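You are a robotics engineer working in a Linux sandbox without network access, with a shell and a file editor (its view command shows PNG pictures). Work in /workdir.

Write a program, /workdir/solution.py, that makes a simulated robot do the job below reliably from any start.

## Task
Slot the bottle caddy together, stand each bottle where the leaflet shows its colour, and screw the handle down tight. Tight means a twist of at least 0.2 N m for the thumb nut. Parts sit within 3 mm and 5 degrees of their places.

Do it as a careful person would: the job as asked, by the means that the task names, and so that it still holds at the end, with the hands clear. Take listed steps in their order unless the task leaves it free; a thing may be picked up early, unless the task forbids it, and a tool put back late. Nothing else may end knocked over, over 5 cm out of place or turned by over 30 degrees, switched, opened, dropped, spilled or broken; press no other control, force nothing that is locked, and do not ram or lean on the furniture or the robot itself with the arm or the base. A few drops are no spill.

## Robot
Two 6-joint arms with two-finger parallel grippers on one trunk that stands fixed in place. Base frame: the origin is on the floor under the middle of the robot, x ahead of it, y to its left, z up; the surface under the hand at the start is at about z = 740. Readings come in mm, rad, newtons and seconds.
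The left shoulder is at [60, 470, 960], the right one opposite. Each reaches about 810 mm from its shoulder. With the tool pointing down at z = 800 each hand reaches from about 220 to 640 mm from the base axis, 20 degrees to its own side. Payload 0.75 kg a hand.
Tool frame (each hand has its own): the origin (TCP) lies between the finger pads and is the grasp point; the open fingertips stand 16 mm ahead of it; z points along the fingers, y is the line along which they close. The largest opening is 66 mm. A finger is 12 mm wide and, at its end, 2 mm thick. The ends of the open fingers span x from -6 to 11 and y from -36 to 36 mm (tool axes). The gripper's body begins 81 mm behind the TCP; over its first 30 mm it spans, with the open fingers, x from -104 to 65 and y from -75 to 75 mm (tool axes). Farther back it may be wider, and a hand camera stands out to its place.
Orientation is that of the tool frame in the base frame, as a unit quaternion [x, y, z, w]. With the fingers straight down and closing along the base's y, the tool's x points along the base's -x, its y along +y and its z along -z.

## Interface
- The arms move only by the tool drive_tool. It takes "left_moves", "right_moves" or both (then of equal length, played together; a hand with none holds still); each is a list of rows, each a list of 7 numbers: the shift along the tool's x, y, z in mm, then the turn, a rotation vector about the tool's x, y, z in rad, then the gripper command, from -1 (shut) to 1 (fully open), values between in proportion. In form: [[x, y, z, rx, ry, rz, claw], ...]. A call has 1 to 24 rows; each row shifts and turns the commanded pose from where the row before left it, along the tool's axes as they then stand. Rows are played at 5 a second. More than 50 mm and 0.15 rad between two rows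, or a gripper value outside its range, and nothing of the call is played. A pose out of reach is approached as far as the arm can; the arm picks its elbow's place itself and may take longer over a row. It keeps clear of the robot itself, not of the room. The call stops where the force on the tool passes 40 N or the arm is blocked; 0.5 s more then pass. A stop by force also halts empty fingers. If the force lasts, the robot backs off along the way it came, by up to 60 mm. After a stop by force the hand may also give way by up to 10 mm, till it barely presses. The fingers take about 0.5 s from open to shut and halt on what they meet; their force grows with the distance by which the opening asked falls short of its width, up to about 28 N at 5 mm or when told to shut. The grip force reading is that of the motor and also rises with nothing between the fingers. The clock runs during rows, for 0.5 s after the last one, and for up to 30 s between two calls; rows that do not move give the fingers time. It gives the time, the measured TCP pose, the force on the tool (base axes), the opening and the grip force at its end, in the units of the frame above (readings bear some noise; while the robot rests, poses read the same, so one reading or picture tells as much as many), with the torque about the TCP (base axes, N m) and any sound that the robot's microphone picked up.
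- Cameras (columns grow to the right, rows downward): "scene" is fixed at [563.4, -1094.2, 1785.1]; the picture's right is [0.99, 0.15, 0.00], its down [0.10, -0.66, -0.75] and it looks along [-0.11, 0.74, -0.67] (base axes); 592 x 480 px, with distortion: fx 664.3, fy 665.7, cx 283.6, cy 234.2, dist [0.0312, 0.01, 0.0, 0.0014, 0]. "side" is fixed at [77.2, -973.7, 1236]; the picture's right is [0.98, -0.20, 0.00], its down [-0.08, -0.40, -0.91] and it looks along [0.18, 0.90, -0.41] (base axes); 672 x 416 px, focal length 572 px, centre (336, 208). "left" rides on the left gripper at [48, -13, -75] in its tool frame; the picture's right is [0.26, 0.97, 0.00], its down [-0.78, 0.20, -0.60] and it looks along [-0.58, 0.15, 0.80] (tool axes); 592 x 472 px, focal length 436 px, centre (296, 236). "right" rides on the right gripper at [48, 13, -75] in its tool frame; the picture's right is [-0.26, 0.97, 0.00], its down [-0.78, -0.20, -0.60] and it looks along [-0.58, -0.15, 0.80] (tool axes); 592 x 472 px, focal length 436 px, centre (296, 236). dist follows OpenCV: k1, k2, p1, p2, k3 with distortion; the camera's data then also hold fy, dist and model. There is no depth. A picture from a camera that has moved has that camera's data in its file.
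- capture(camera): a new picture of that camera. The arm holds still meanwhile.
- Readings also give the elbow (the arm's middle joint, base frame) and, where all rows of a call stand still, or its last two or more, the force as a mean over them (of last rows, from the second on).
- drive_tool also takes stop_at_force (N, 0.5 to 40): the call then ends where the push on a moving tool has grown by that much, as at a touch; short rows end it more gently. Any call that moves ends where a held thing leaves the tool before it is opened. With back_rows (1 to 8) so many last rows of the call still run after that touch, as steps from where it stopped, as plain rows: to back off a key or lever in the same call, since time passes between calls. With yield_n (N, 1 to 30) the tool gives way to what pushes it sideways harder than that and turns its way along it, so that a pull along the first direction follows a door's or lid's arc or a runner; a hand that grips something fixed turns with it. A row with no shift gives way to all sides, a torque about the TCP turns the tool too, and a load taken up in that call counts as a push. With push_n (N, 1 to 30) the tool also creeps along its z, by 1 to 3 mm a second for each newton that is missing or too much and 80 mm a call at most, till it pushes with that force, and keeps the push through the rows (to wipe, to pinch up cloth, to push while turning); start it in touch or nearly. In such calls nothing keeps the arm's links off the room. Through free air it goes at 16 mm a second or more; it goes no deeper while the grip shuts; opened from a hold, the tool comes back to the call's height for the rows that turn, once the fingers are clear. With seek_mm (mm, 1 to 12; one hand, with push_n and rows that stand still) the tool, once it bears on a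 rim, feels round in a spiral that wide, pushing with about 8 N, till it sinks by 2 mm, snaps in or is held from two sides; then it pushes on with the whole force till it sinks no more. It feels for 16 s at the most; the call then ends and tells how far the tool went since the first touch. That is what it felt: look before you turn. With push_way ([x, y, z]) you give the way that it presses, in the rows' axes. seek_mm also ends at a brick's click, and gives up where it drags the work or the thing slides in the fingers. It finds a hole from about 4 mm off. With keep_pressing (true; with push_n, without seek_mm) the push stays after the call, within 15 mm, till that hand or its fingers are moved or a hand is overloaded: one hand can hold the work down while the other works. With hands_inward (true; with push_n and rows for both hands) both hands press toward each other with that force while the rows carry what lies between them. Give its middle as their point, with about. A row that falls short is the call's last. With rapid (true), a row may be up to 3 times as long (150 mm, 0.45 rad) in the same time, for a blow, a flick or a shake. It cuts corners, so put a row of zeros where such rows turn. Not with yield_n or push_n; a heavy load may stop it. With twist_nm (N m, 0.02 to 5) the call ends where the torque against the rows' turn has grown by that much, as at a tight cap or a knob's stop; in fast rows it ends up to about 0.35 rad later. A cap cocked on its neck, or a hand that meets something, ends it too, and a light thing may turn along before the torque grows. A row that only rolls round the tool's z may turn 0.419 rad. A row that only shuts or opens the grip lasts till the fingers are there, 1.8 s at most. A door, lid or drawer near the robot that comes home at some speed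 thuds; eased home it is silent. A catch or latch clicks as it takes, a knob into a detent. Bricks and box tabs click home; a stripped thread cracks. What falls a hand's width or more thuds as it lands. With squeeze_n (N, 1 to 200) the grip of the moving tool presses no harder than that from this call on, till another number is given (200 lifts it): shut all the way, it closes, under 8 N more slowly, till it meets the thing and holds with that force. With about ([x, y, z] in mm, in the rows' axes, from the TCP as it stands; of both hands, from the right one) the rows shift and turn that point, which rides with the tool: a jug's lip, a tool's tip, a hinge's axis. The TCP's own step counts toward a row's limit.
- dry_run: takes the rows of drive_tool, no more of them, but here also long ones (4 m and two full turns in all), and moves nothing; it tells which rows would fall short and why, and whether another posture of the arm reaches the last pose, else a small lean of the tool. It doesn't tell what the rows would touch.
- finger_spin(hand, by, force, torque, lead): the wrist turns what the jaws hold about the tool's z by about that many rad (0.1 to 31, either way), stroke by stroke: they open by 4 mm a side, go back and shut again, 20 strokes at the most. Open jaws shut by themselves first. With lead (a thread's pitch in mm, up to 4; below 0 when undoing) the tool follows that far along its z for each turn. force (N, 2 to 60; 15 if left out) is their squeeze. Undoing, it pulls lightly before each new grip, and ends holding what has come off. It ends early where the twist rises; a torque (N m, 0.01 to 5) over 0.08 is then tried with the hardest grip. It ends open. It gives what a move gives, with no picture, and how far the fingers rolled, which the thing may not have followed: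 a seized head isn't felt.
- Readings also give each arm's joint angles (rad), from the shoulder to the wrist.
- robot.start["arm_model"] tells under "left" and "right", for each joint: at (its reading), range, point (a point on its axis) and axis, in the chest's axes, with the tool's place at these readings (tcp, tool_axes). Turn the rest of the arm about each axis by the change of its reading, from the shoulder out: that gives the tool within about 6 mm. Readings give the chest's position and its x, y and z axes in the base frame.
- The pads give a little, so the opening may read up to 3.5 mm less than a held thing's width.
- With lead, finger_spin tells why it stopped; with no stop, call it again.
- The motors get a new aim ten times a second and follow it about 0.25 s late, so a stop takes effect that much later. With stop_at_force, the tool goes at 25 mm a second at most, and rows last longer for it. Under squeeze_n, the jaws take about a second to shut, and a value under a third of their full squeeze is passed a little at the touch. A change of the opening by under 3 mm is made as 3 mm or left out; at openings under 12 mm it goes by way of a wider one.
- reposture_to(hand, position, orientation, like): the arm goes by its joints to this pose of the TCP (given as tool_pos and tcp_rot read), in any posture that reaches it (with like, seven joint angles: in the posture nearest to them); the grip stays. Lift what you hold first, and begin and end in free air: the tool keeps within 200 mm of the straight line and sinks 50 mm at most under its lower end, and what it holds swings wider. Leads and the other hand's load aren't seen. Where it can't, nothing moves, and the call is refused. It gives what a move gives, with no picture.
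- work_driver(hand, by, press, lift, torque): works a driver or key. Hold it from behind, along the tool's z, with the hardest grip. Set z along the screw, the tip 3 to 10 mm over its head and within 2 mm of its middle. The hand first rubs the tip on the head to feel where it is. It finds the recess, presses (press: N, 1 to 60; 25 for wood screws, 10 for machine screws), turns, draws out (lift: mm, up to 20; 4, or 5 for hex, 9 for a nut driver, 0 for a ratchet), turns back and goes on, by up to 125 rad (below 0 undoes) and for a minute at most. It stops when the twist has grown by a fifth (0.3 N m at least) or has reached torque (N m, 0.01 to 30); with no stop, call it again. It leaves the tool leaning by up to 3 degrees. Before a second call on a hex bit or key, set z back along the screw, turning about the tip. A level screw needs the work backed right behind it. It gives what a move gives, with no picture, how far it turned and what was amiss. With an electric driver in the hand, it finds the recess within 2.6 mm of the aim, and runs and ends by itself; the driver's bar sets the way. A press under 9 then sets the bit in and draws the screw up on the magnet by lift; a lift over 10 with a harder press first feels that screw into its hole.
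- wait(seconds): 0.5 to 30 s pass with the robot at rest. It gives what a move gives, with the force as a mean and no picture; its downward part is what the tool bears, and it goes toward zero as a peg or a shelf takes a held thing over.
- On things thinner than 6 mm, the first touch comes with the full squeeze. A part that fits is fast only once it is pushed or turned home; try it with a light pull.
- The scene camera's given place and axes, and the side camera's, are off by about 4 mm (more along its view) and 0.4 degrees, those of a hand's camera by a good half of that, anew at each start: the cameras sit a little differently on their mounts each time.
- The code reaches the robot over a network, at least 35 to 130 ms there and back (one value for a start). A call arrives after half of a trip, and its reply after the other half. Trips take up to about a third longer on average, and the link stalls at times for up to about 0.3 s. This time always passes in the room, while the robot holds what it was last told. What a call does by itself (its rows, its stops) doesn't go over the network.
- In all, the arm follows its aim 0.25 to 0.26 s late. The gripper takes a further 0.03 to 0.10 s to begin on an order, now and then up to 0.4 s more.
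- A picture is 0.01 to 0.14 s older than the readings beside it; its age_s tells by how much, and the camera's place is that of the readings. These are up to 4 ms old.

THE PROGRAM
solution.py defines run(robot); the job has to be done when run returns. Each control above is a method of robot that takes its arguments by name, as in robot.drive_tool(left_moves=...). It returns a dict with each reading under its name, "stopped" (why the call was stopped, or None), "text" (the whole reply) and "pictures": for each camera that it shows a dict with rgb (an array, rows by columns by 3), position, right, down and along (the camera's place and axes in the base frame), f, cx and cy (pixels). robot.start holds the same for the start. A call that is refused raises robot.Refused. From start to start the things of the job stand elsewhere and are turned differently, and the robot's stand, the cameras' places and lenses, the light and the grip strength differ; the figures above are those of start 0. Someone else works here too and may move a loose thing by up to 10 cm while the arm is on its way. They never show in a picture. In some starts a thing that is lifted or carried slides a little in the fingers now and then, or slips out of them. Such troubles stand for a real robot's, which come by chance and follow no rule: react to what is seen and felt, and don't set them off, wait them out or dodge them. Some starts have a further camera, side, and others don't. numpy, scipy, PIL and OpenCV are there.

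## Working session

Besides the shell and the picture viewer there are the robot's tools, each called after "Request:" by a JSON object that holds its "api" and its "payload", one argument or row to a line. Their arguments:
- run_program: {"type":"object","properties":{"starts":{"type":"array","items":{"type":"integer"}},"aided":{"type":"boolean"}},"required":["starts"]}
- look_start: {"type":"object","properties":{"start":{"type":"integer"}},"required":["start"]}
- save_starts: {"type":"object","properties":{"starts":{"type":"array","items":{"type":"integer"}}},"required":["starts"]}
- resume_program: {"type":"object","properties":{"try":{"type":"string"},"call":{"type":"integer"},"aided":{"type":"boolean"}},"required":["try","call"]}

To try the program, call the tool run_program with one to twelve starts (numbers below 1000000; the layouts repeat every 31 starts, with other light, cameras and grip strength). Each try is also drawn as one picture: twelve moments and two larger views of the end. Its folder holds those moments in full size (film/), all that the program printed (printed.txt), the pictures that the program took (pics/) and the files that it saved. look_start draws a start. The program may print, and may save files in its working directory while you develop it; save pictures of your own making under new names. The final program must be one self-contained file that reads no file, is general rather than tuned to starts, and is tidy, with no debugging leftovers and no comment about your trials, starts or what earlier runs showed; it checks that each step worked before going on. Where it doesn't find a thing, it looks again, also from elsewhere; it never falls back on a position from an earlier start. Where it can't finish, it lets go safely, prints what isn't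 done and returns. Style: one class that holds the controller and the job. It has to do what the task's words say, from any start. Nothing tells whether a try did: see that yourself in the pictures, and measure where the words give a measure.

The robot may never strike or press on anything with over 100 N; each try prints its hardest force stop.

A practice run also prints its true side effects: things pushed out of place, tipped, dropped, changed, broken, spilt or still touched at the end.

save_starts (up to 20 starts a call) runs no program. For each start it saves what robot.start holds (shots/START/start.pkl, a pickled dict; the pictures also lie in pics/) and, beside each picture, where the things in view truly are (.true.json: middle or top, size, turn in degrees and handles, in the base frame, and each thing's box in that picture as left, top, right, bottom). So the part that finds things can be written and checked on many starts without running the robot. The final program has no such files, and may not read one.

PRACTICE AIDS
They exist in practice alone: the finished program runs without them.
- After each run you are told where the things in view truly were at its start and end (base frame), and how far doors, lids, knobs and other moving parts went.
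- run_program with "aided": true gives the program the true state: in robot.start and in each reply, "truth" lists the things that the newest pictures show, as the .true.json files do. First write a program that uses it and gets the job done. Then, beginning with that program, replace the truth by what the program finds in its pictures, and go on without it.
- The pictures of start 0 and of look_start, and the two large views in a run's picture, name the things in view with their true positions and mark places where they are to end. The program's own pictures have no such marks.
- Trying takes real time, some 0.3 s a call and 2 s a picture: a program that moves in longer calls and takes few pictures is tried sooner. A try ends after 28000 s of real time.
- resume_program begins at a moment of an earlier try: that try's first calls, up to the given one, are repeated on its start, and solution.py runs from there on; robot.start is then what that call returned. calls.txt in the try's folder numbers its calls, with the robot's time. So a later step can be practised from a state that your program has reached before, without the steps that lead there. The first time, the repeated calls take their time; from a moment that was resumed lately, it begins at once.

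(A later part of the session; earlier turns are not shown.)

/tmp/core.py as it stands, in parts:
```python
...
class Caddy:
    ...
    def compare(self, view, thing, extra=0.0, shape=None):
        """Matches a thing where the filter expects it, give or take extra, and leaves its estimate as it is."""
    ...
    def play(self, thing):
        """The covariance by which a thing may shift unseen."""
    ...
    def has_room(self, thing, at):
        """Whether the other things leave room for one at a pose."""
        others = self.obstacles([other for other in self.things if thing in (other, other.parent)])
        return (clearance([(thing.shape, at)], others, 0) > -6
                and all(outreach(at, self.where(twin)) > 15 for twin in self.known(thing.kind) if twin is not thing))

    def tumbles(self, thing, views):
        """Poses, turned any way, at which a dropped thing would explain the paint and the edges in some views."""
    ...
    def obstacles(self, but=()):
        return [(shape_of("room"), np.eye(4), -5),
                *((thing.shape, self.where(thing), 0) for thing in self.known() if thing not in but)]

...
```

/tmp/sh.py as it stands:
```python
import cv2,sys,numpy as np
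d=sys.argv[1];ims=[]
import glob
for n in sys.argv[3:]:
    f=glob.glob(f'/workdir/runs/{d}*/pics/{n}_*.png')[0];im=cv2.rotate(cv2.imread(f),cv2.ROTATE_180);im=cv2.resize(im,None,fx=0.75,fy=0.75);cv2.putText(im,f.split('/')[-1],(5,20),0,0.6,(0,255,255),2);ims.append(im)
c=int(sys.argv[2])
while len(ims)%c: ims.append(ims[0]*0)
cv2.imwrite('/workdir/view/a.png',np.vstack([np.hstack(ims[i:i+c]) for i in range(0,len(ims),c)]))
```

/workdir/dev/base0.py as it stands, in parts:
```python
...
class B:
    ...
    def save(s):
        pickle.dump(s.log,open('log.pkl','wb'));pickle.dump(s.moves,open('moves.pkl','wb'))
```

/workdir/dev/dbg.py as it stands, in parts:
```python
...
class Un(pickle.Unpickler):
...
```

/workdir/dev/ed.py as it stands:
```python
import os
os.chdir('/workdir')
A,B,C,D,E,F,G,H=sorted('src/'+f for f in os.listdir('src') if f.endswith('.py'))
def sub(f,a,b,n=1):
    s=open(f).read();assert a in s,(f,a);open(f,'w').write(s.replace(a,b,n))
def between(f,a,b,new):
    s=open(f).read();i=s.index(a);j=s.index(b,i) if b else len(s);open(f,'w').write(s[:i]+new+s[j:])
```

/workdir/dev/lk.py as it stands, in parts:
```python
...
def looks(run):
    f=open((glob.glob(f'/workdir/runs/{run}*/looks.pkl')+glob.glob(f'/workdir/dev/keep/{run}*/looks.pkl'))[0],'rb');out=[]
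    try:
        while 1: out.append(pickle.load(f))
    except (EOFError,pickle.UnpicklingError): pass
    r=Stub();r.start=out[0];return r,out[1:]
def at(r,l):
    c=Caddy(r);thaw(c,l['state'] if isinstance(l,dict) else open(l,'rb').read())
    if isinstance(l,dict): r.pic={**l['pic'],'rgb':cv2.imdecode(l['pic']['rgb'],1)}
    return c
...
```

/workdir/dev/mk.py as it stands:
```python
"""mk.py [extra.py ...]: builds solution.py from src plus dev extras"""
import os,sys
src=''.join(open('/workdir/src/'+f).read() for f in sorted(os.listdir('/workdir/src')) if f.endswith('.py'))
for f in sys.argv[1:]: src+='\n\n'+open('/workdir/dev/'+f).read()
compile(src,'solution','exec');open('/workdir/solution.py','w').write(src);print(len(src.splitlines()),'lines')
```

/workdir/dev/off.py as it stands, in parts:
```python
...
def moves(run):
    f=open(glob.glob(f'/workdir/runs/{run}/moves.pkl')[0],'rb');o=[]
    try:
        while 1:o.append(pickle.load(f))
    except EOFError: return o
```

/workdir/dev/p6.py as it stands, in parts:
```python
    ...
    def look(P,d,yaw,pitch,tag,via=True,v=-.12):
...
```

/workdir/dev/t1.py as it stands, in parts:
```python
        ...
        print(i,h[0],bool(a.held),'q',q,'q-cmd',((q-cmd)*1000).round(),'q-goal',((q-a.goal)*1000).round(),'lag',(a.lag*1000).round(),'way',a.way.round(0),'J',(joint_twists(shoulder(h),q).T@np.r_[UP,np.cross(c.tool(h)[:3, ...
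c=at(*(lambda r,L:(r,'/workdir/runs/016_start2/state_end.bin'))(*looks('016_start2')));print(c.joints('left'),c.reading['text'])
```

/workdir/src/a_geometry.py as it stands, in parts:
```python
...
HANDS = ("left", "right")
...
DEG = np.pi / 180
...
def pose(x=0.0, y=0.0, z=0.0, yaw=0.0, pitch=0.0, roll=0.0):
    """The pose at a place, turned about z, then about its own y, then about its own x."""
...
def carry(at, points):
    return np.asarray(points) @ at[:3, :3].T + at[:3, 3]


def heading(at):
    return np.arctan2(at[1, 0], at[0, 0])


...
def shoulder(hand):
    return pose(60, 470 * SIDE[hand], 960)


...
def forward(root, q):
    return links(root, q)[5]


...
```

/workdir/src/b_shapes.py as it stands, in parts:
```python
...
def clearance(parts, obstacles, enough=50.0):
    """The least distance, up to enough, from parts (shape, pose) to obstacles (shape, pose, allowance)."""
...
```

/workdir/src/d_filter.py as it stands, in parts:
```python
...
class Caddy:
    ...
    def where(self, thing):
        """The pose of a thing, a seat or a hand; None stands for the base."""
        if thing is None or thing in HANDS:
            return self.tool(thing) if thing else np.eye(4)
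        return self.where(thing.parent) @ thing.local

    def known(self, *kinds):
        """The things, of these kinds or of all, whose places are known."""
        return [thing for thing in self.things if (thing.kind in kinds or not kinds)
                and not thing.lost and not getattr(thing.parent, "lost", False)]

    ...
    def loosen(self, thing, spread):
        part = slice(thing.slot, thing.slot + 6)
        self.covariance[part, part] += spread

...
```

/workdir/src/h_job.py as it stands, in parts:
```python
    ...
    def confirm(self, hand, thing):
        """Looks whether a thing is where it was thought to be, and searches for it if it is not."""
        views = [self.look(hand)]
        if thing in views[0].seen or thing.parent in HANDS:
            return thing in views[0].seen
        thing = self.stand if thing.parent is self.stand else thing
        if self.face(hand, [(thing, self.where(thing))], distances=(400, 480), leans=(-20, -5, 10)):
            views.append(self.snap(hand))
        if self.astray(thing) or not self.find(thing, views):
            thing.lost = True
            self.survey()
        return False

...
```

View /workdir/view/a.png

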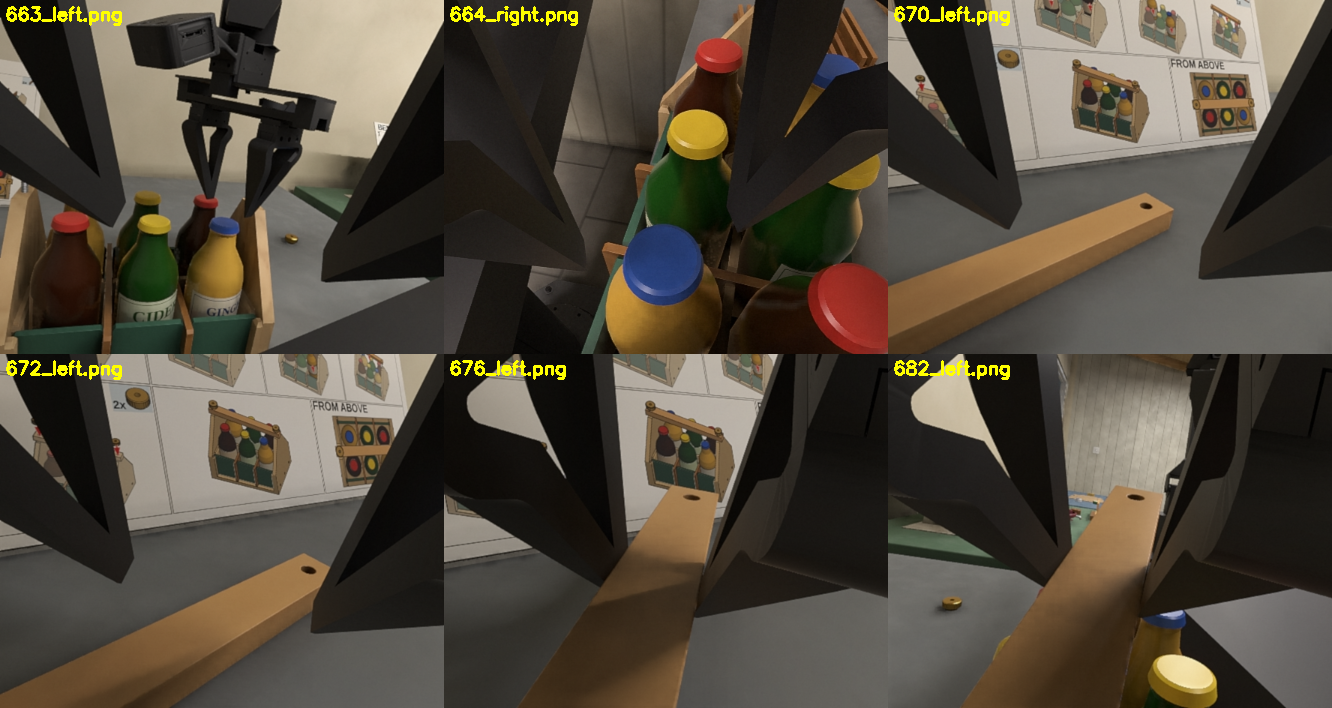

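```bash
cd /workdir && cat src/e_looking.py
```

```text
    # ------------------------------------------------------------ looking

    def blank_view(self, hand, q):
        picture = self.robot.start["pictures"][hand]
        view = SimpleNamespace(hand=hand, q=q, size=picture["rgb"].shape[:2], focal=picture["f"],
                               centre=np.array([picture["cx"], picture["cy"]]) - 0.5, width=self.width(hand))
        view.mask = finger_mask(view, self.arms[hand].eye, view.width)
        view.parts = self.parts(OTHER[hand])
        return view

    def snap(self, hand):
        arm = self.arms[hand]
        picture = self.robot.capture(camera=hand)["pictures"][hand]
        view = self.blank_view(hand, inverse(shoulder(hand), self.camera_reading(picture) @ inv(arm.mount)))
        develop(view, picture["rgb"])
        tint(view, arm.cast)
        return view

    def camera(self, view):
        return self.tool(view.hand, view.q) @ self.arms[view.hand].eye

    def scenery(self, view, but=()):
        """All that may hide something in a view: shapes, their poses and a margin for each."""
        return ([(shape, at, 3.0) for shape, at in view.parts] + [(shape_of("room"), np.eye(4), 0.0)]
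                + [(thing.shape, self.where(thing), 0.0) for thing in self.known() if thing not in but])

    def compare(self, view, thing, extra=0.0, shape=None):
        """Matches a thing where the filter expects it, give or take extra, and leaves its estimate as it is."""
        self.drift_to(view.hand, view.q)
        if thing.parent == OTHER[view.hand]:
            self.drift_to(thing.parent, self.joints(thing.parent))
        at, sway, camera = self.where(thing), self.sway(thing), self.sway(view.hand, view.q)
        if thing.parent == view.hand:
            at, sway = self.tool(view.hand, view.q) @ thing.local, camera.copy()
            sway[:, thing.slot:thing.slot + 6] = adjoint(at)
        slot, back = self.arms[view.hand].slot, inv(self.camera(view))
        camera[:, slot + 12:slot + 18] = adjoint(self.camera(view))
        gain = inv(adjoint(at)) @ (sway - camera)
        but = [other for other in self.things if other is thing or (shape and other.parent is thing)]
        blockers = [(other, back @ place, margin) for other, place, margin in self.scenery(view, but)]
        spread = gain @ self.covariance @ gain.T + extra
        result = match(view, shape or thing.shape, back @ at, spread, blockers, self.rng)
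        if result:
            result.gain, result.extra = gain, extra
            if thing.kind in BOTTLES and thing.parent:
                result.noise += glass_noise(inv(back @ at)[:3, 3], result.points)
        return result

    def see_fingers(self, view):
        """Finds how the camera really sits on the hand from the edges of both fingers."""
        arm = self.arms[view.hand]
        points = np.vstack([finger_shape(side).marks + [0, side * view.width / 2, 0] for side in (-1, 1)])
        ways = np.vstack([finger_shape(side).mark_ways for side in (-1, 1)])

        def sampler(at):
            inside = (np.abs(project(view, carry(at, points)) - view.centre) < view.centre - 6).all(1)
            return points[inside], unit(np.cross(ways, points - inv(at)[:3, 3]))[inside]
        gain = np.zeros((6, len(self.covariance)))
        gain[:, arm.slot + 12:arm.slot + 18] = -adjoint(arm.eye)
        spread = gain @ self.covariance @ gain.T
        result = match(view, finger_shape(1), inv(arm.eye), spread, [], self.rng, sampler)
        if result and result.fit > 0.55:
            result.gain, result.noise = gain, np.diag(np.square([0.6, 0.2, 0.4, 0.003, 0.003, 0.003]))
            self.absorb(result)
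            view.mask = finger_mask(view, arm.eye, view.width)

    @staticmethod
    def astray(thing):
        """Whether a board or the handle has come to rest in another way than it is kept."""
        if thing.kind not in SLATS or thing.parent or thing.lost:
            return False
        return thing.kind in BOARDS or tilt(thing.local) > 0.15 or thing.local[2, 3] > TABLE + 3

    def play(self, thing):
        """The covariance by which a thing may shift unseen."""
        if thing.parent in HANDS:
            gain = adjoint(inv(thing.local))
            return gain @ GRIPPED @ gain.T
        if self.astray(thing):
            return TUMBLED / 4
        return SLOTTED if thing.parent and thing.kind not in ROUND else resting(thing.kind, 3, 0.03, thing.local)

    def study(self, view, thing):
        """Updates the filter with a thing's match in a view, and tells whether it was seen."""
        best, least, held = self.compare(view, thing), 0.42, thing.parent in HANDS
        if best is None:
            return False
        enough = 40 if held else max(60, 0.2 * len(thing.shape.points))
        for scale in (1, 3, 8) if held else (1, 3):
            if best.count > enough and best.fit < (0.75 if held or self.astray(thing) else 0.55):
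                wider = self.compare(view, thing, scale ** 2 * self.play(thing))
                if wider and wider.count > enough and wider.merit > best.merit + 0.15 * best.fit + 0.02 * scale:
                    best, least = wider, 0.46 + 0.02 * scale
        if best.fit < least or best.colour < (0.1 if best.fit > 0.62 and best.count > 100 else 0.3):
            thing.misses += best.count > 40
            return False
        self.loosen(thing, best.extra)
        thing.misses = 0
        for _ in range(4):
            self.absorb(best)
            best = norm(best.step * IN_MM) > 2.5 and self.compare(view, thing)
            if not best or best.fit < 0.42:
                break
        return True

    def look(self, hand):
        """Takes a picture, learns from all that it shows, and gives the things that were seen."""
        view = self.snap(hand)
        things = sorted(self.known(*HANDLING, "stand"), key=lambda thing: (thing.parent != hand, -thing.shape.radius))
        view.seen = [thing for thing in things if self.study(view, thing)]
        return view

    def free(self, seats, *kinds):
        return [seat for seat in seats if not any(self.at_seat(thing, seat) for thing in self.known(*kinds))]

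    def vacancies(self, thing):
        """The free places in the stand and the caddy into which a thing may have dropped."""
        kinds = BOTTLES if thing.kind in BOTTLES else [thing.kind]
        seats = [seat for seat in (thing.home, *self.seats) if seat and seat.parent and seat.kind in kinds]
        return self.free(seats, *kinds)

    def has_room(self, thing, at):
        """Whether the other things leave room for one at a pose."""
        others = self.obstacles([other for other in self.things if thing in (other, other.parent)])
        return (clearance([(thing.shape, at)], others, 0) > -6
                and all(outreach(at, self.where(twin)) > 15 for twin in self.known(thing.kind) if twin is not thing))

    def tumbles(self, thing, views):
        """Poses, turned any way, at which a dropped thing would explain the paint and the edges in some views."""
        origin, size = pose(*thing.fell_at[:2] - 60 * GRAIN, TABLE - 2), (120, 120, 42)
        points, alike = carry(origin, np.argwhere(np.ones(size)) * GRAIN), likeness(thing.shape.paints[0][0])
        votes, live, sights = np.zeros((2, len(points))), np.nonzero(points[:, 2] > TABLE)[0], []
        for exact, view in product((False, True), views):
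            back, scenery = inv(self.camera(view)), self.scenery(view)
            blockers = [(shape, back @ at, margin + 0.5) for shape, at, margin in scenery if exact]
            seen = live[in_sight(view if exact else unclaimed(view, inv(back), scenery), points[live], back, blockers)]
            fit = alike[lookup(view.colour, project(view, carry(back, points[seen])))]
            votes[:, seen] += np.array([fit, 1 - fit]) * (0.15 if exact else 1)
            live = live[votes[1, live] < 1.5 * votes[0, live] + 2.5]
            if exact:
                shown = np.bincount(seen, minlength=len(points)).astype(np.uint8)
                sights.append((view, back @ origin, shown.reshape(size)))
        cloud = ((votes[0] + 0.3) / (votes.sum(0) + 1)).reshape(size)
        sights.sort(key=lambda sight: -(cloud ** 6 * sight[2]).sum())
        return [origin @ at for at in tumbled_poses(thing.shape, cloud, sights[:8], self.rng)]

    def hunches(self, thing, shape, views):
        """Where a lost thing might be: views that may show the place, and what anchor() needs to put it there."""
        along = thing.local[:3, 0] if thing is self.frame and self.seats else np.zeros(3)
        rests = [np.eye(4), FALLEN] if thing.kind in BOTTLES and self.seats else [np.eye(4)]
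        for rest in rests if thing.kind not in BOARDS else ():
            options = []
            for view in views:
                left = unclaimed(view, self.camera(view), self.scenery(view))
                options += [(score, view, at) for score, at in guesses(left, self.camera(view), shape, rest, self.rng)]
            spread = resting(thing.kind, min(20, 0.2 * thing.shape.radius), 0.15, rest)
            for _, view, at in sorted(options, key=lambda option: -option[0])[:12]:
                yield [view], (None, at @ pose(yaw=np.pi * (at[:3, 0] @ along < 0)) @ rest, spread)
        for seat in self.vacancies(thing):
            yield views, (seat.parent, seat.local, 4 * SLOTTED)
        for at in self.tumbles(thing, views) if thing.kind in SLATS and thing.fell_at is not None else ():
            if thing.kind in BOARDS or at[2, 2] > 0:
                yield views, (None, at, TUMBLED)

    def find(self, thing, views):
        """Searches some views for a thing, and keeps the place for which most of them vote."""
        riders = [(other.shape, other.local) for other in self.things if other.parent is thing is self.stand]
        shape = joined([*riders, (thing.shape, np.eye(4))]) if riders else None
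        thing.lost, leads = True, []
        for showing, place in list(self.hunches(thing, shape or thing.shape, views)):
            self.anchor(thing, *place)
            promises = [self.promise(view, thing, shape) for view in showing]
            if max(promises) > 0:
                leads.append((max(promises), place, [showing[np.argmax(promises)], *views]))
        before = self.memory()
        best, most = None, 0
        for _, place, voters in sorted(leads, key=lambda lead: -lead[0])[:6]:
            self.anchor(thing, *place)
            votes = sum(self.vote(view, thing, shape) for view in voters)
            votes = 0.9 * votes - 1.5 if self.astray(thing) else votes
            if votes > most and (thing.parent or self.has_room(thing, thing.local)):
                best, most = self.memory(), votes
            self.recall(before)
        thing.parent, thing.lost = None, True
        self.recall(best or [])
        return not thing.lost

    def promise(self, view, thing, shape):
        """How well a view fits a thing near where it is supposed to be; 0 if it is not there."""
        result = self.compare(view, thing, shape=shape)
        if (result and result.fit > 0.45 and result.colour > 0.45 and result.count > 0.25 * len(thing.shape.points)
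                and (thing.parent or self.has_room(thing, thing.local @ step_pose(result.step)))):
            return result.merit + 0.05 * np.log(result.count)
        return 0

    def vote(self, view, thing, shape):
        """Over 0 if a view shows a newly found thing, which it then places better; -1 if it should and doesn't."""
        result = self.compare(view, thing, shape=shape)
        if not result or result.count < max(40, 0.15 * len(thing.shape.points)):
            return 0
        if result.fit < 0.42 or result.colour < 0.3:
            return -1
        self.absorb(result)
        return 2 * result.fit - 0.4

    def read_leaflet(self, views):
        for view in views:
            found = self.leaflet.lost and leaflet_dots(view, self.camera(view))
            if found:
                self.anchor(self.leaflet, None, found[0], 0)
                self.cells = found[1]

    def interpret(self, views):
        """Checks what is known against the views of a survey, and searches them for what is not."""
        for kind in ("frame", "leaflet", "stand", *BOARDS, *reversed(BOTTLES), "handle", "nut"):
            if kind == "leaflet":
                self.read_leaflet(views)
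                continue
            for thing in self.known(kind):
                thing.misses = 0
                if not any([self.study(view, thing) for view in views]) and thing.misses and thing.parent is None:
                    thing.lost = True
            for thing in self.things:
                if thing.kind == kind and thing.lost:
                    self.find(thing, views)

    def outlooks(self, hand, places, scatter):
        """Tool poses for a round of a survey, with some from all sides where a missing thing was last held."""
        places = self.rng.normal(places, scatter * np.array([25, 25, 0, 12, 3])) * [1, SIDE[hand], 1, SIDE[hand], 1]
        tools = [pose(x, y, z) @ pointing(yaw * DEG, lean * DEG) for x, y, z, yaw, lean in places]
        for thing in self.things:
            if thing.lost and thing.fell_at is not None:
                tools += [pose(*thing.fell_at[:2], 1010, yaw * DEG) @ pose(-110) @ pointing(0, -12 * DEG)
                          for yaw in self.rng.normal(range(0, 360, 60), 10)]
        return tools

    def survey(self, first=False):
        """Looks over the whole table with both hands, and again from other places while something is missing.

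        Later surveys look from somewhat different places, and do without a part till its turn comes.
        What is still astray may have been mistaken, and is searched for anew.
        """
        for thing in filter(self.astray, self.things):
            thing.lost = True
        views = []
        for places in OUTLOOKS:
            for hand in sorted(HANDS, key=lambda hand: -self.tool(hand)[0, 3]):
                self.rest(OTHER[hand])
                for tool in self.outlooks(hand, places, not first):
                    if self.try_travel(hand, tool):
                        self.set_claw(hand, OPENING)
                        views.append(self.snap(hand))
                if self.table is None:
                    self.calibrate(hand, [view for view in views if view.hand == hand])
            self.interpret(views)
            if len(self.known()) == len(self.things):
                break
        missing = [thing.kind for thing in (self.things if first else (self.frame, self.leaflet)) if thing.lost]
        if missing:
            raise RuntimeError("can't find the " + ", the ".join(missing))
        if self.table is None:
            self.table = self.table_outline(views)

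    def calibrate(self, hand, views):
        if not views:
            raise RuntimeError(f"the {hand} hand gets no view of the table")
        arm = self.arms[hand]
        arm.cast = table_cast(views).astype(np.float32)
        for view in views:
            tint(view, arm.cast)
            self.see_fingers(view)

    def table_outline(self, views):
        """The half planes of the table: the rectangle of straight edges that the views show round the things."""
        marks = np.zeros((0, 3))
        for view in views:
            back = inv(self.camera(view))
            points = on_level(view, inv(back), np.argwhere(view.distance.min(0) == 0)[:, ::-1], TABLE)
            blockers = [(shape, back @ at, 50 if shape is self.leaflet.shape else 8)
                        for shape, at, _ in self.scenery(view)]
            marks = np.r_[marks, points[in_sight(view, points, back, blockers)]]
        feet = np.vstack([carry(self.where(thing), thing.shape.corners) for thing in self.known()])
        sides = np.array([[boundary(marks, feet[feet[:, 2] < TABLE + 20], (angle + quarter) * DEG)
                           for quarter in (180, 270, 0, 90)] for angle in np.arange(-25, 25, 0.5)])
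        return sides[sides[:, :, 3].sum(1).argmax(), :, :3]
```

```bash
cd /workdir && awk '/^class Caddy/{f=1} f' src/d_filter.py
```

```text
class Caddy:
    """Holds the estimate of the scene, the arm control and the job."""

    def __init__(self, robot):
        self.robot, self.reading = robot, robot.start
        self.rng = np.random.default_rng(1)
        self.covariance = np.diag(np.tile(ARM_SPREAD.ravel(), 2) ** 2)
        self.arms, self.things = {}, []
        for index, hand in enumerate(HANDS):
            q = self.joints(hand)
            mount = inv(forward(shoulder(hand), q)) @ self.camera_reading(robot.start["pictures"][hand])
            self.arms[hand] = SimpleNamespace(
                slot=ARM_SPREAD.size * index, offset=np.zeros(6), drift=np.zeros(6), drift_at=q, eye=mount,
                root=shoulder(hand), mount=mount, cast=np.zeros(2, np.float32), aim=None, synced=False, came_from=q,
                goal=q, lag=np.zeros(6), stick=np.zeros(6), way=np.zeros(6), claw=1.0, held=None, reach=600,
                how=None, way_out=None)
        self.frame, self.stand, self.leaflet = (self.add(kind) for kind in ("frame", "stand", "leaflet"))
        for kind, local in zip(("side", "side", "middle", "cross", "cross"), STAND_SLOTS):
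            self.anchor(self.add(kind), self.stand, local, SLOTTED)
        for kind in ("handle", *BOTTLES, *BOTTLES, "nut", "nut"):
            self.add(kind)
        self.cells = self.table = self.site = self.venture = None
        self.seats, self.snags, self.stand_moved = [], [], False

    # ------------------------------------------------------------ readings and the filter

    def joints(self, hand):
        """The arm's joint angles as read, from both the joints' and the tool's reading."""
        tool = pose_of(Rotation.from_quat(self.reading[f"{hand}_tcp_rot"]).as_matrix(),
                       self.reading[f"{hand}_tool_pos"])
        q = np.delete(self.reading[f"{hand}_joint angles"], 2) * JOINT_SIGNS[hand]
        weights = np.array([1, 1, 1, 200, 200, 200])
        gain = weights[:, None] * (inv(adjoint(tool)) @ joint_twists(shoulder(hand), q))
        return q + np.linalg.solve(gain.T @ gain + 300 ** 2 * np.eye(6),
                                   gain.T @ (weights * step_between(forward(shoulder(hand), q), tool)))

    def width(self, hand):
        return self.reading[f"{hand}_width"]

    @staticmethod
    def camera_reading(picture):
        axes = np.array([picture["right"], picture["down"], picture["along"]]).T
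        return pose_of(Rotation.from_matrix(axes).as_matrix(), picture["position"])

    def kinship(self, hand, q):
        return np.exp(-norm((q - self.arms[hand].drift_at) * [1, 1, 1, 0.7, 0.7, 0.3]) / 0.8)

    def error(self, hand, q):
        """True less read joint angles: a lasting offset, and a drift that holds only near the last look."""
        arm = self.arms[hand]
        return arm.offset + arm.drift * self.kinship(hand, q)

    def true_joints(self, hand, q=None):
        q = self.joints(hand) if q is None else q
        return q + self.error(hand, q)

    def tool(self, hand, q=None):
        return forward(self.arms[hand].root, self.true_joints(hand, q))

    def parts(self, hand):
        return arm_parts(hand, self.arms[hand].root, self.true_joints(hand), self.width(hand))

    def where(self, thing):
        """The pose of a thing, a seat or a hand; None stands for the base."""
        if thing is None or thing in HANDS:
            return self.tool(thing) if thing else np.eye(4)
        return self.where(thing.parent) @ thing.local

    def known(self, *kinds):
        """The things, of these kinds or of all, whose places are known."""
        return [thing for thing in self.things if (thing.kind in kinds or not kinds)
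                and not thing.lost and not getattr(thing.parent, "lost", False)]

    def sway(self, thing, q=None):
        """How the state's errors move a thing, or a hand at the reading q: a twist for each."""
        if thing in HANDS:
            arm, gain = self.arms[thing], np.zeros((6, len(self.covariance)))
            gain[:, arm.slot:arm.slot + 12] = np.tile(joint_twists(arm.root, self.true_joints(thing, q)), 2)
            gain[:, arm.slot + 18:arm.slot + 24] = adjoint(arm.root)
            return gain
        gain = np.zeros((6, len(self.covariance))) if thing.parent is None else self.sway(thing.parent)
        gain[:, thing.slot:thing.slot + 6] = adjoint(self.where(thing))
        return gain

    def drift_to(self, hand, q):
        arm, keep = self.arms[hand], self.kinship(hand, q)
        part = slice(arm.slot + 6, arm.slot + 12)
        self.covariance[part] *= keep
        self.covariance[:, part] *= keep
        self.covariance[part, part] += np.diag((1 - keep ** 2) * ARM_SPREAD[1] ** 2)
        arm.drift, arm.drift_at = arm.drift * keep, q

    def add(self, kind):
        thing = SimpleNamespace(slot=len(self.covariance), kind=kind, shape=shape_of(kind), parent=None, local=None,
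                                lost=True, misses=0, home=None, fell_at=None)
        self.covariance = np.pad(self.covariance, (0, 6))
        self.things.append(thing)
        return thing

    def anchor(self, thing, parent, local, spread):
        """Sets what a thing rests on or is held by, its pose there, and how unsure that is."""
        thing.parent, thing.local, thing.lost, thing.misses = parent, local, False, 0
        part = slice(thing.slot, thing.slot + 6)
        self.covariance[part] = self.covariance[:, part] = 0
        self.loosen(thing, spread)

    def loosen(self, thing, spread):
        part = slice(thing.slot, thing.slot + 6)
        self.covariance[part, part] += spread

    def memory(self):
        """All that is estimated now, to be recalled after trying out a supposition."""
        states = [(each, dict(vars(each))) for each in (*self.arms.values(), *self.things)]
        return [(self, {"covariance": self.covariance.copy()}), *states]

    def recall(self, memory):
        for each, state in memory:
            vars(each).update(state)
        self.covariance = self.covariance.copy()

    def absorb(self, result):
        """Updates the filter with a match; a long step counts for less, as it is only nearly linear."""
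        soften = inv(np.eye(6) + result.information @ result.noise * max(1, norm(result.step * IN_MM) / 2.5) ** 3)
        information, evidence = soften @ result.information, soften @ result.evidence
        reach = self.covariance @ result.gain.T
        kalman = reach @ inv(np.eye(6) + information @ result.gain @ reach)
        change = kalman @ evidence
        self.covariance -= kalman @ information @ reach.T
        self.covariance = (self.covariance + self.covariance.T) / 2
        for arm in self.arms.values():
            offset, drift, eye, root = change[arm.slot:arm.slot + ARM_SPREAD.size].reshape(-1, 6)
            arm.offset, arm.drift = arm.offset + offset, arm.drift + drift
            arm.eye, arm.root = arm.eye @ step_pose(eye), arm.root @ step_pose(root)
        for thing in self.things:
            if thing.local is not None:
                thing.local = thing.local @ step_pose(change[thing.slot:thing.slot + 6])
```

```bash
cd /workdir && python - <<'E'
import re
s=open('src/c_vision.py').read()+open('src/d_filter.py').read()
for n in ('match','resting'):
    i=s.index(f'def {n}(');j=s.index('\n\n\n',i);print(s[i:j],'\n')
E
sed -n 1,48p src/d_filter.py; cat dev/lk.py | head -30; cat dev/py
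```

```text
def match(view, shape, at, spread, blockers, rng, sampler=None):
    """The best match of a shape near a pose in the camera's frame, or None if it is out of sight."""
    sampler = sampler or (lambda placed: edge_samples(view, shape, placed, blockers))
    spread = spread + np.diag([1e-4] * 3 + [1e-8] * 3)
    points, normals = sampler(at)
    if len(points) < 16:
        return None
    paints = [(name, probes[in_sight(view, probes, at, blockers)]) for name, probes in shape.paints]
    paints = [(name, probes) for name, probes in paints if len(probes) > 2]
    results = [refine(view, sampler, at, spread, step)
               for step in rough_steps(view, points, normals, paints, at, spread, rng)]
    results = [result for result in results if result]
    for result in results:
        result.colour = paint_scores(view, paints, at, result.step[None])[0]
        result.merit = result.fit + 0.5 * result.colour - 0.004 * result.surprise
    return max(results, key=lambda result: result.merit, default=None) 

def resting(kind, shift, turn, at=np.eye(4)):
    """The covariance of a thing that rests on a level surface, upright or turned as in a pose."""
    gain = adjoint(pose_of(at[:3, :3].T, 0)) * [shift, shift, 0.3, 0.002, 0.002, turn * (kind not in ROUND or lies(at))]
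    return gain @ gain.T 

# ---------------------------------------------------------------- grips and reach

def handling(width, opening, weight, pinch, depth, shifts, leans, lift, entry, stops, relay=np.inf, back=55,
             axial=False):
    """How a kind of thing is handled.

    The fingers come from back along their axis, and meet it at the height pinch, depth ahead of the TCP.
    It leaves its place by lift, and comes to its seat from entry above. Each stop on the way down has a
    height and the error that is allowed there: sideways, but in height at the last.
    To pass it from hand to hand by way of the table costs relay. The fingers leave it upward, unless axial.
    """
    return SimpleNamespace(**locals())


HANDLING = {
    "middle": handling(6, 18, 0.5, 45, 5, (0, -15, 15, -55, 55), (10, 20, 25, 30), 75, 190,
                       {162: 2, 143: 3, 73: 2, 53: 4, 0: 2.5}),
    "side": handling(6, 18, 0.5, 45, 5, (0, -15, 15, -55, 55, -75, 75), (10, 20, 28, 34, 40), 75, 120,
                     {96: 3, 76: 2, 53: 4, 0: 2.5}),
    "cross": handling(6, 18, 0.5, 45, 5, (-42, -34, -26, 26, 34, 42), (15, 23, 30, 38), 75, 110,
                      {70: 2, 50: 2.5, 20: 4, 0: 2.5}),
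    **{kind: handling(29, 48, 3.7, 141, 0, (0,), (15, 25, 33, 45), 35, 155, {72: 3.5, 35: 4, 7: 1.3, 0: 4.5}, 15)
       for kind in BOTTLES},
    "handle": handling(24, 60, 0.5, 7.5, 11, (0, -25, 25, -50, 50), (10, 20, 30, 40), 35, 45,
                       {29: 1.5, 14: 4, 0: 2.5}, 60),
    "nut": handling(26, 48, 0.4, 9.5, 10.5, (0,), (15, 30, 45, 52), 35, 30, {7: 0.8, 0: 1.3}, 6),
    "frame": handling(12, 44, 0, 125, 0, (0,), (10, 20, 30, 40), 0, 0, {}, back=105, axial=True),
}
STAGES = (("middle", "side"), ("cross",), (*BOTTLES, "handle", "nut"))
RETREAT, ELBOW_ROOM = 35, 60
# The thread's pitch, and the last joint's angle at either end of a stroke.
PITCH, STROKE = 1.0, 2.7
# Twists as read, the wrist's own friction included: of a nut that is down, of a tight one, and the one to aim at.
SNUG, TIGHT, FIRM = 0.14, 0.24, 0.32


def squared(kind, grip):
    """A grip after the pads have turned a thing that they met askew."""
    if kind in ROUND or abs(grip[0, 1]) < 0.1:
        return grip
    skew = wrap(np.arctan2(-grip[0, 1], grip[1, 1]), np.pi)
    return pose(grip[0, 3], 0, grip[2, 3], -skew) @ pose_of(grip[:3, :3], 0)


def tip_height(tool):
    return carry(tool, finger_shape(1).corners)[:, 2].min()


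from off import *
exec(open('/workdir/dev/dbg.py').read());np.set_printoptions(precision=2)
class Stub:
    Refused=KeyError
    def capture(s,camera): return {'pictures':{camera:s.pic}}
def looks(run):
    f=open((glob.glob(f'/workdir/runs/{run}*/looks.pkl')+glob.glob(f'/workdir/dev/keep/{run}*/looks.pkl'))[0],'rb');out=[]
    try:
        while 1: out.append(pickle.load(f))
    except (EOFError,pickle.UnpicklingError): pass
    r=Stub();r.start=out[0];return r,out[1:]
def at(r,l):
    c=Caddy(r);thaw(c,l['state'] if isinstance(l,dict) else open(l,'rb').read())
    if isinstance(l,dict): r.pic={**l['pic'],'rgb':cv2.imdecode(l['pic']['rgb'],1)}
    return c
def show(r,l,sc=1,learn=True):
    c=at(r,l);v=c.look(l['hand']) if learn else c.snap(l['hand']);v.rgb=r.pic['rgb']
    return c,draw(v,[x for x in (c.compare(v,t) for t in c.known() if t.kind!='leaflet') if x],sc)
def overlay(c,v,items,sc=1,crop=None):
    im=cv2.resize(v.rgb[:,:,::-1].copy(),None,fx=sc,fy=sc,interpolation=cv2.INTER_CUBIC);back=inv(c.camera(v))
    for shape,a,col in items:
        p,_=edge_samples(v,shape,back@a,[])
        for u in project(v,carry(back@a,p)): cv2.circle(im,tuple(((u+.5)*sc).astype(int)),1 if sc>=2 else 0,col,-1)
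    return cv2.rotate(im,cv2.ROTATE_180)
def peek(r,l,kinds):
    c=at(r,l);v=c.look(l['hand']);v.rgb=r.pic['rgb'];return overlay(c,v,[(t.shape,c.where(t),(255,0,255)) for t in c.known(*kinds)])
#!/bin/bash
cd /workdir/dev; PYTHONPATH=/workdir/dev:$PYTHONPATH python "$@"
```

```bash
cd /workdir && sed -i 's/fx=0.75,fy=0.75/fx=0.6,fy=0.6/' /tmp/sh.py && python /tmp/sh.py 064_start340 5 306 312 314 318 373 389 395 401 402 408 414 420 426 432 436; ls -la runs/*/looks.pkl dev/keep/*/looks.pkl 2>/dev/null | awk '{print $5, $9}' | tail -30
```

```text
34118121 runs/018_start4/looks.pkl
6355 runs/019_start4/looks.pkl
11672178 runs/020_start2/looks.pkl
4261 runs/022_start2/looks.pkl
4261 runs/023_start2/looks.pkl
4261 runs/024_start2/looks.pkl
6734179 runs/026_start2/looks.pkl
2626769 runs/027_start2/looks.pkl
918308 runs/028_start2/looks.pkl
4255 runs/029_start8/looks.pkl
4255 runs/030_start8/looks.pkl
6585068 runs/032_start93/looks.pkl
20921986 runs/036_start147/looks.pkl
24735734 runs/037_start147/looks.pkl
39163490 runs/043_start206/looks.pkl
29017140 runs/043_start208/looks.pkl
31863017 runs/043_start213/looks.pkl
39334256 runs/043_start215/looks.pkl
36451742 runs/044_start208/looks.pkl
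36275772 runs/051_start320/looks.pkl
4309212 runs/055_start330/looks.pkl
10933525 runs/056_start330/looks.pkl
34690504 runs/057_start330/looks.pkl
4740867 runs/058_start330/looks.pkl
21137254 runs/059_start330/looks.pkl
29372119 runs/060_start330/looks.pkl
1434061 runs/061_start330/looks.pkl
6555810 runs/062_start330/looks.pkl
148156271 runs/065_start338/looks.pkl
161736058 runs/065_start340/looks.pklTraceback (most recent call last):
  File "/tmp/sh.py", line 5, in <module>
    f=glob.glob(f'/workdir/runs/{d}*/pics/{n}_*.png')[0];im=cv2.rotate(cv2.imread(f),cv2.ROTATE_180);im=cv2.resize(im,None,fx=0.6,fy=0.6);cv2.putText(im,f.split('/')[-1],(5,20),0,0.6,(0,255,255),2);ims.append(im)
      ~~~~~~~~~~~~~~~~~~~~~~~~~~~~~~~~~~~~~~~~~~~~~~~^^^
IndexError: list index out of range
```

View /workdir/view/a.png

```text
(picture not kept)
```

```bash
cd /workdir && python /tmp/sh.py 064_start340 5 306 312 314 318 324 331 373 389 390 402 403 414 426 432 436
```

```text
(no output)
```

View /workdir/view/a.png

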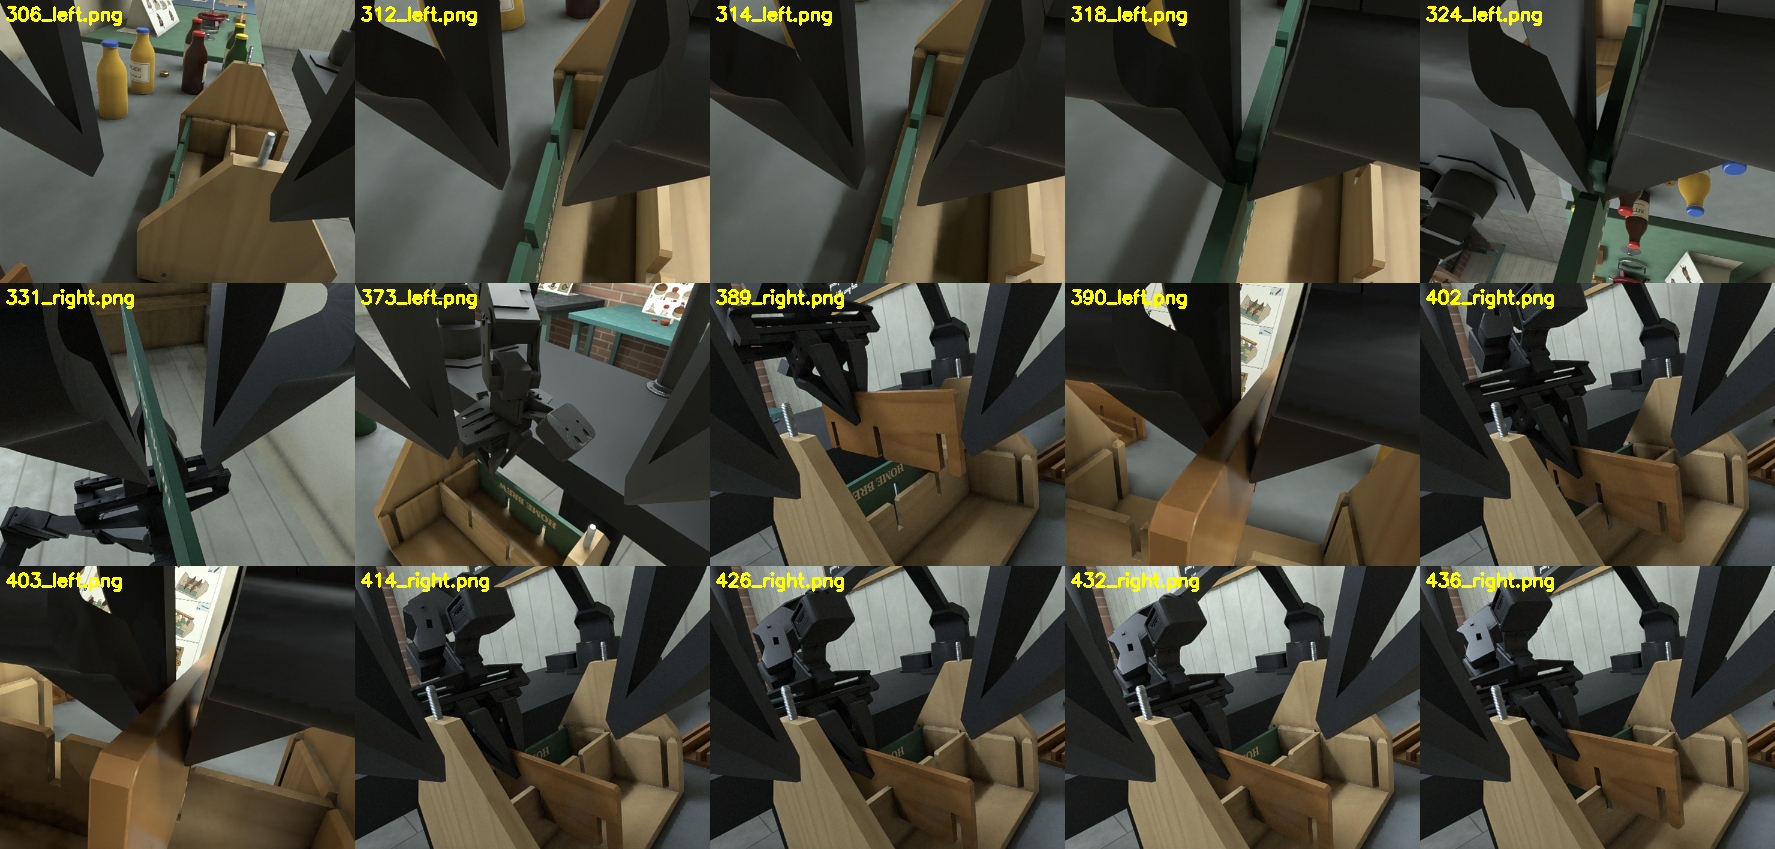

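```bash
cd /workdir && cat > dev/sl0.py <<'E'
from lk import *
import json,time
r,L=looks('065_start338');l=L[260]
pickle.dump((r.start,[L[i] for i in range(255,275)]),open('/tmp/h338.pkl','wb'))
def load(n,h='left'):
    j=json.load(open(f'/workdir/runs/064_start338/pics/{n}_{h}.json'));j['rgb']=cv2.imread(f'/workdir/runs/064_start338/pics/{n}_{h}.png')[:,:,::-1].copy();return j
c=at(r,l);r.pic=load(670);h=c.known('handle')[0];print('before',c.where(h)[:3,3],heading(c.where(h))/DEG)
c.loosen(h,0.2*c.play(h));v=c.look('left');print(h in v.seen,c.where(h)[:3,3],heading(c.where(h))/DEG,c.arms['left'].offset,c.arms['left'].drift)
base=h.local
for s in range(-100,101,20):
    h.local=base@pose(s);t=time.time();x=c.compare(v,h,np.diag([100,0,0,0,0,0.]));print(s,x and (round(x.fit,2),round(x.colour,2),round(x.merit,2),x.count,x.step[:2]),round(time.time()-t,2))
E
dev/py sl0.py; cat > dev/sl1.py <<'E'
from lk import *
for d in sorted(glob.glob('/workdir/runs/0[456]*/moves.pkl')):
    st=glob.glob(d.replace('moves.pkl','state_end.bin'))
    if not st: continue
    try: T=Un(io.BytesIO(zlib.decompress(open(st[0],'rb').read()))).load()['table']
    except Exception as e: continue
    f=open(d,'rb');M=[]
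    try:
        while 1: M.append(pickle.load(f))
    except EOFError: pass
    if len(M)<350 or T is None: continue
    out=[];cur=None
    for m in M:
        if m['held']:
            o=[(forward(shoulder(m['hand']),q)[:2,3]@T[:,:2].T+T[:,2]).max() for q in m['cmd']]
            if cur and cur[0]==(m['hand'],m['held']): cur[1]+=o
            else: cur=[(m['hand'],m['held']),o];out.append(cur)
        elif cur and cur[0][0]==m['hand']: cur=None
    print(d.split('/')[-2],' '.join(f'{k[1][:3]}{max(o):.0f}/{max(o[0],o[-1]):.0f}' for k,o in out if max(o)>-45))
E
dev/py sl1.py | tail -32
```

```text
before [669.87 365.44 740.33] -91.92601508657802
True [702.48 364.36 739.83] -92.5235968567666 [ 0.02 -0.    0.   -0.05 -0.    0.03] [-0. -0. -0. -0.  0.  0.]
-100 (0.95, 0.92, 1.41, 169, array([13.55,  0.06])) 0.04
-80 (0.95, 0.91, 1.41, 169, array([-6.35,  0.08])) 0.04
-60 (0.95, 0.91, 1.39, 169, array([-26.28,   0.09])) 0.04
-40 (0.67, 0.73, 1.03, 215, array([-0.01,  0.09])) 0.04
-20 (0.65, 0.65, 0.98, 219, array([-0.01,  0.08])) 0.04
0 (0.63, 0.65, 0.96, 224, array([-0.02,  0.1 ])) 0.04
20 (0.57, 0.63, 0.88, 245, array([0.16, 0.1 ])) 0.06
40 (0.53, 0.69, 0.87, 225, array([0.45, 0.12])) 0.05
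60 (0.49, 0.63, 0.81, 205, array([0.36, 0.09])) 0.05
80 (0.43, 0.49, 0.68, 186, array([0.39, 0.08])) 0.05
100 (0.52, 0.86, 0.89, 219, array([-53.79,   0.15])) 0.05
040_start216 gin-31/-32 nut-40/-42 sid-20/-23 cid-6/-103 cid3/-43 cid-44/-44 cid-43/-43 cid-42/-44 cid-44/-45 cid-43/-44 cid-40/-44 bit-30/-32 bit-30/-30 nut-35/-51
040_start217 bit-29/-30 nut-42/-44 nut-18/-18 nut-41/-41
040_start218 nut-30/-30 sid-15/-18 gin21/-48
040_start219 cid-8/-52 bit-27/-27 cid47/-56 gin-22/-53 nut-25/-25 nut-43/-43
040_start220 bit-19/-73 gin-37/-73 nut-23/-23 sid7/-7 cid-39/-45 bit-36/-41 gin-33/-35 nut-43/-43
040_start221 gin-14/-63 gin6/-60 nut-16/-17
040_start222 sid9/-22 cro-16/-47 bit-42/-44 gin-11/-58
040_start225 cid-27/-29
045_start205 
045_start206 sid-45/-45 sid-41/-41 sid-42/-42
046_start200 sid-45/-45 sid-38/-38 sid10/10 sid-41/-41
046_start205 nut-43/-43 han-39/-108
046_start208 gin8/-144 mid34/34 mid14/-15 sid-41/-42 cro36/36 cro-27/-28
047_start202 nut-21/-21
047_start203 sid-27/-78 sid-34/-34
047_start207 gin19/-56 sid-22/-52
050_start317 cid-42/-42 nut-41/-66 sid-33/-37 gin-29/-58
050_start320 gin-26/-55 sid-40/-105 bit-35/-39
053_start351 
054_start324 sid-39/-39 cid-40/-68 gin-43/-48
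054_start325 sid-38/-62 cro-21/-49 gin-21/-21
054_start326 
054_start330 sid-39/-39
065_start338 sid-45/-118 bit-44/-45 bit-43/-43 gin-15/-47
065_start340 gin-23/-23 nut-37/-37 sid-19/-22 cid10/-36 bit-33/-36 gin-29/-35 gin-33/-33 gin-31/-32 gin-34/-34
```

```bash
cd /workdir && cat > /tmp/e.py <<'E'
from ed import *
between(E,'    def has_room(','    def tumbles(','''    def has_room(self, thing, at):
        """Whether the other things leave room for one at a pose, and its middle does not lie within its twin."""
        others = self.obstacles([other for other in self.things if thing in (other, other.parent)])
        shape, twins = thing.shape, [self.where(twin) for twin in self.known(thing.kind) if twin is not thing]
        offsets = [np.abs(carry(inv(twin) @ at, shape.middle) - shape.middle) for twin in twins]
        return (clearance([(shape, at)], others, 0) > -6
                and all((offset > shape.high - shape.middle + 2.5).any() for offset in offsets))

''')
sub(E,'''    def free(self, seats''','''    def mistaken(self, view, thing):
        """Whether a view fits a thing on the table far better some way along its edges than where it was matched."""
        here, local, merits = not (thing.parent or thing.shape.round) and self.compare(view, thing), thing.local, []
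        for way, shift in product(np.eye(2), range(-105, 106, 30) if here else ()):
            thing.local = local @ pose(*shift * way)
            there = self.compare(view, thing, np.diag([*12 ** 2 * way, 0, 0, 0, 0]))
            if there and there.count > here.count / 2:
                merits.append(there.merit)
        thing.local = local
        return any(merit > here.merit + 0.15 for merit in merits)

    def free(self, seats''')
between(H,'        views = [self.look(hand)]\n','        thing = self.stand if','''        views = [self.look(hand)]
        there = thing in views[0].seen and not self.mistaken(views[0], thing)
        if there or thing.parent in HANDS:
            return there
''')
E
dev/py /tmp/e.py; python dev/mk.py; head -20 dev/off.py | cut -c1-200; grep -n "middle" src/b_shapes.py src/a_geometry.py | head -5
cat > dev/sl2.py <<'E'
from lk import *
import re
out=[]
for d in sorted(glob.glob('/workdir/runs/0[3456]*/looks.pkl')):
    run=d.split('/')[-2];txt=open(d.replace('looks.pkl','log.txt')).read()
    hits=re.findall(r'TAKE_HOLD \w+ (frame|handle)\[.*?look#(\d+)',txt,re.S)
    if hits:
        r,L=looks(run)
        for k,n in hits:
            if int(n)<len(L): out.append((run,k,r.start,L[int(n)]))
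print([(o[0],o[1]) for o in out]);pickle.dump(out,open('/workdir/dev/pregrip.pkl','wb'))
E
dev/py sl2.py
```

```text
2585 lines
"""offline helpers: replay logged pictures through the filter"""
import os
os.environ['OMP_NUM_THREADS']='1'
import pickle,sys,time,glob,collections
src=''.join(open('/workdir/src/'+f).read() for f in sorted(os.listdir('/workdir/src')) if f.endswith('.py'))
open('/tmp/core.py','w').write(src)
exec(compile(src,'/tmp/core.py','exec'),globals())
cv2.setNumThreads(1)
np.set_printoptions(precision=2,suppress=True,linewidth=180,legacy='1.25')
TRUTH=pickle.load(open('/workdir/dev/truth.pkl','rb'))
class Replay:
    Refused=KeyError
    def __init__(s,start): s.start=pickle.load(open(f'/workdir/shots/{start}/start.pkl','rb'))
    def capture(s,camera): return {'pictures':{camera:s.pic}}
def load(c,l):
    c.reading=l['r'];c.robot.pic=l['pic'];v=c.snap(l['cam']);v.rgb=l['pic']['rgb'];return v
def kind_of(n):
    for k in('frame','stand','middle','side','cross','cider','bitter','ginger','handle','nut'):
        if k in n: return k
def seed(c,things,sd=1.):
src/b_shapes.py:68:    middle = (corners.min(0) + corners.max(0)) / 2
src/b_shapes.py:71:                           hulls=hulls, corners=corners, low=corners.min(0), high=corners.max(0), middle=middle,
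src/b_shapes.py:72:                           radius=norm(corners - middle, axis=1).max(), paints=[], halo=[], round=not pieces,
src/b_shapes.py:80:        points = shape.middle + 0.9 * (shape.skin - shape.middle) if shape.radius < 40 else shape.skin
src/b_shapes.py:90:BOARDS = ("middle", "side", "cross")
[('051_start320', 'handle'), ('051_start320', 'handle'), ('051_start320', 'handle'), ('051_start320', 'handle'), ('065_start338', 'frame'), ('065_start338', 'frame'), ('065_start338', 'frame'), ('065_start338', 'frame'), ('065_start338', 'frame'), ('065_start338', 'frame'), ('065_start338', 'handle'), ('065_start340', 'frame'), ('065_start340', 'frame'), ('065_start340', 'frame'), ('065_start340', 'frame'), ('065_start340', 'handle')]
```

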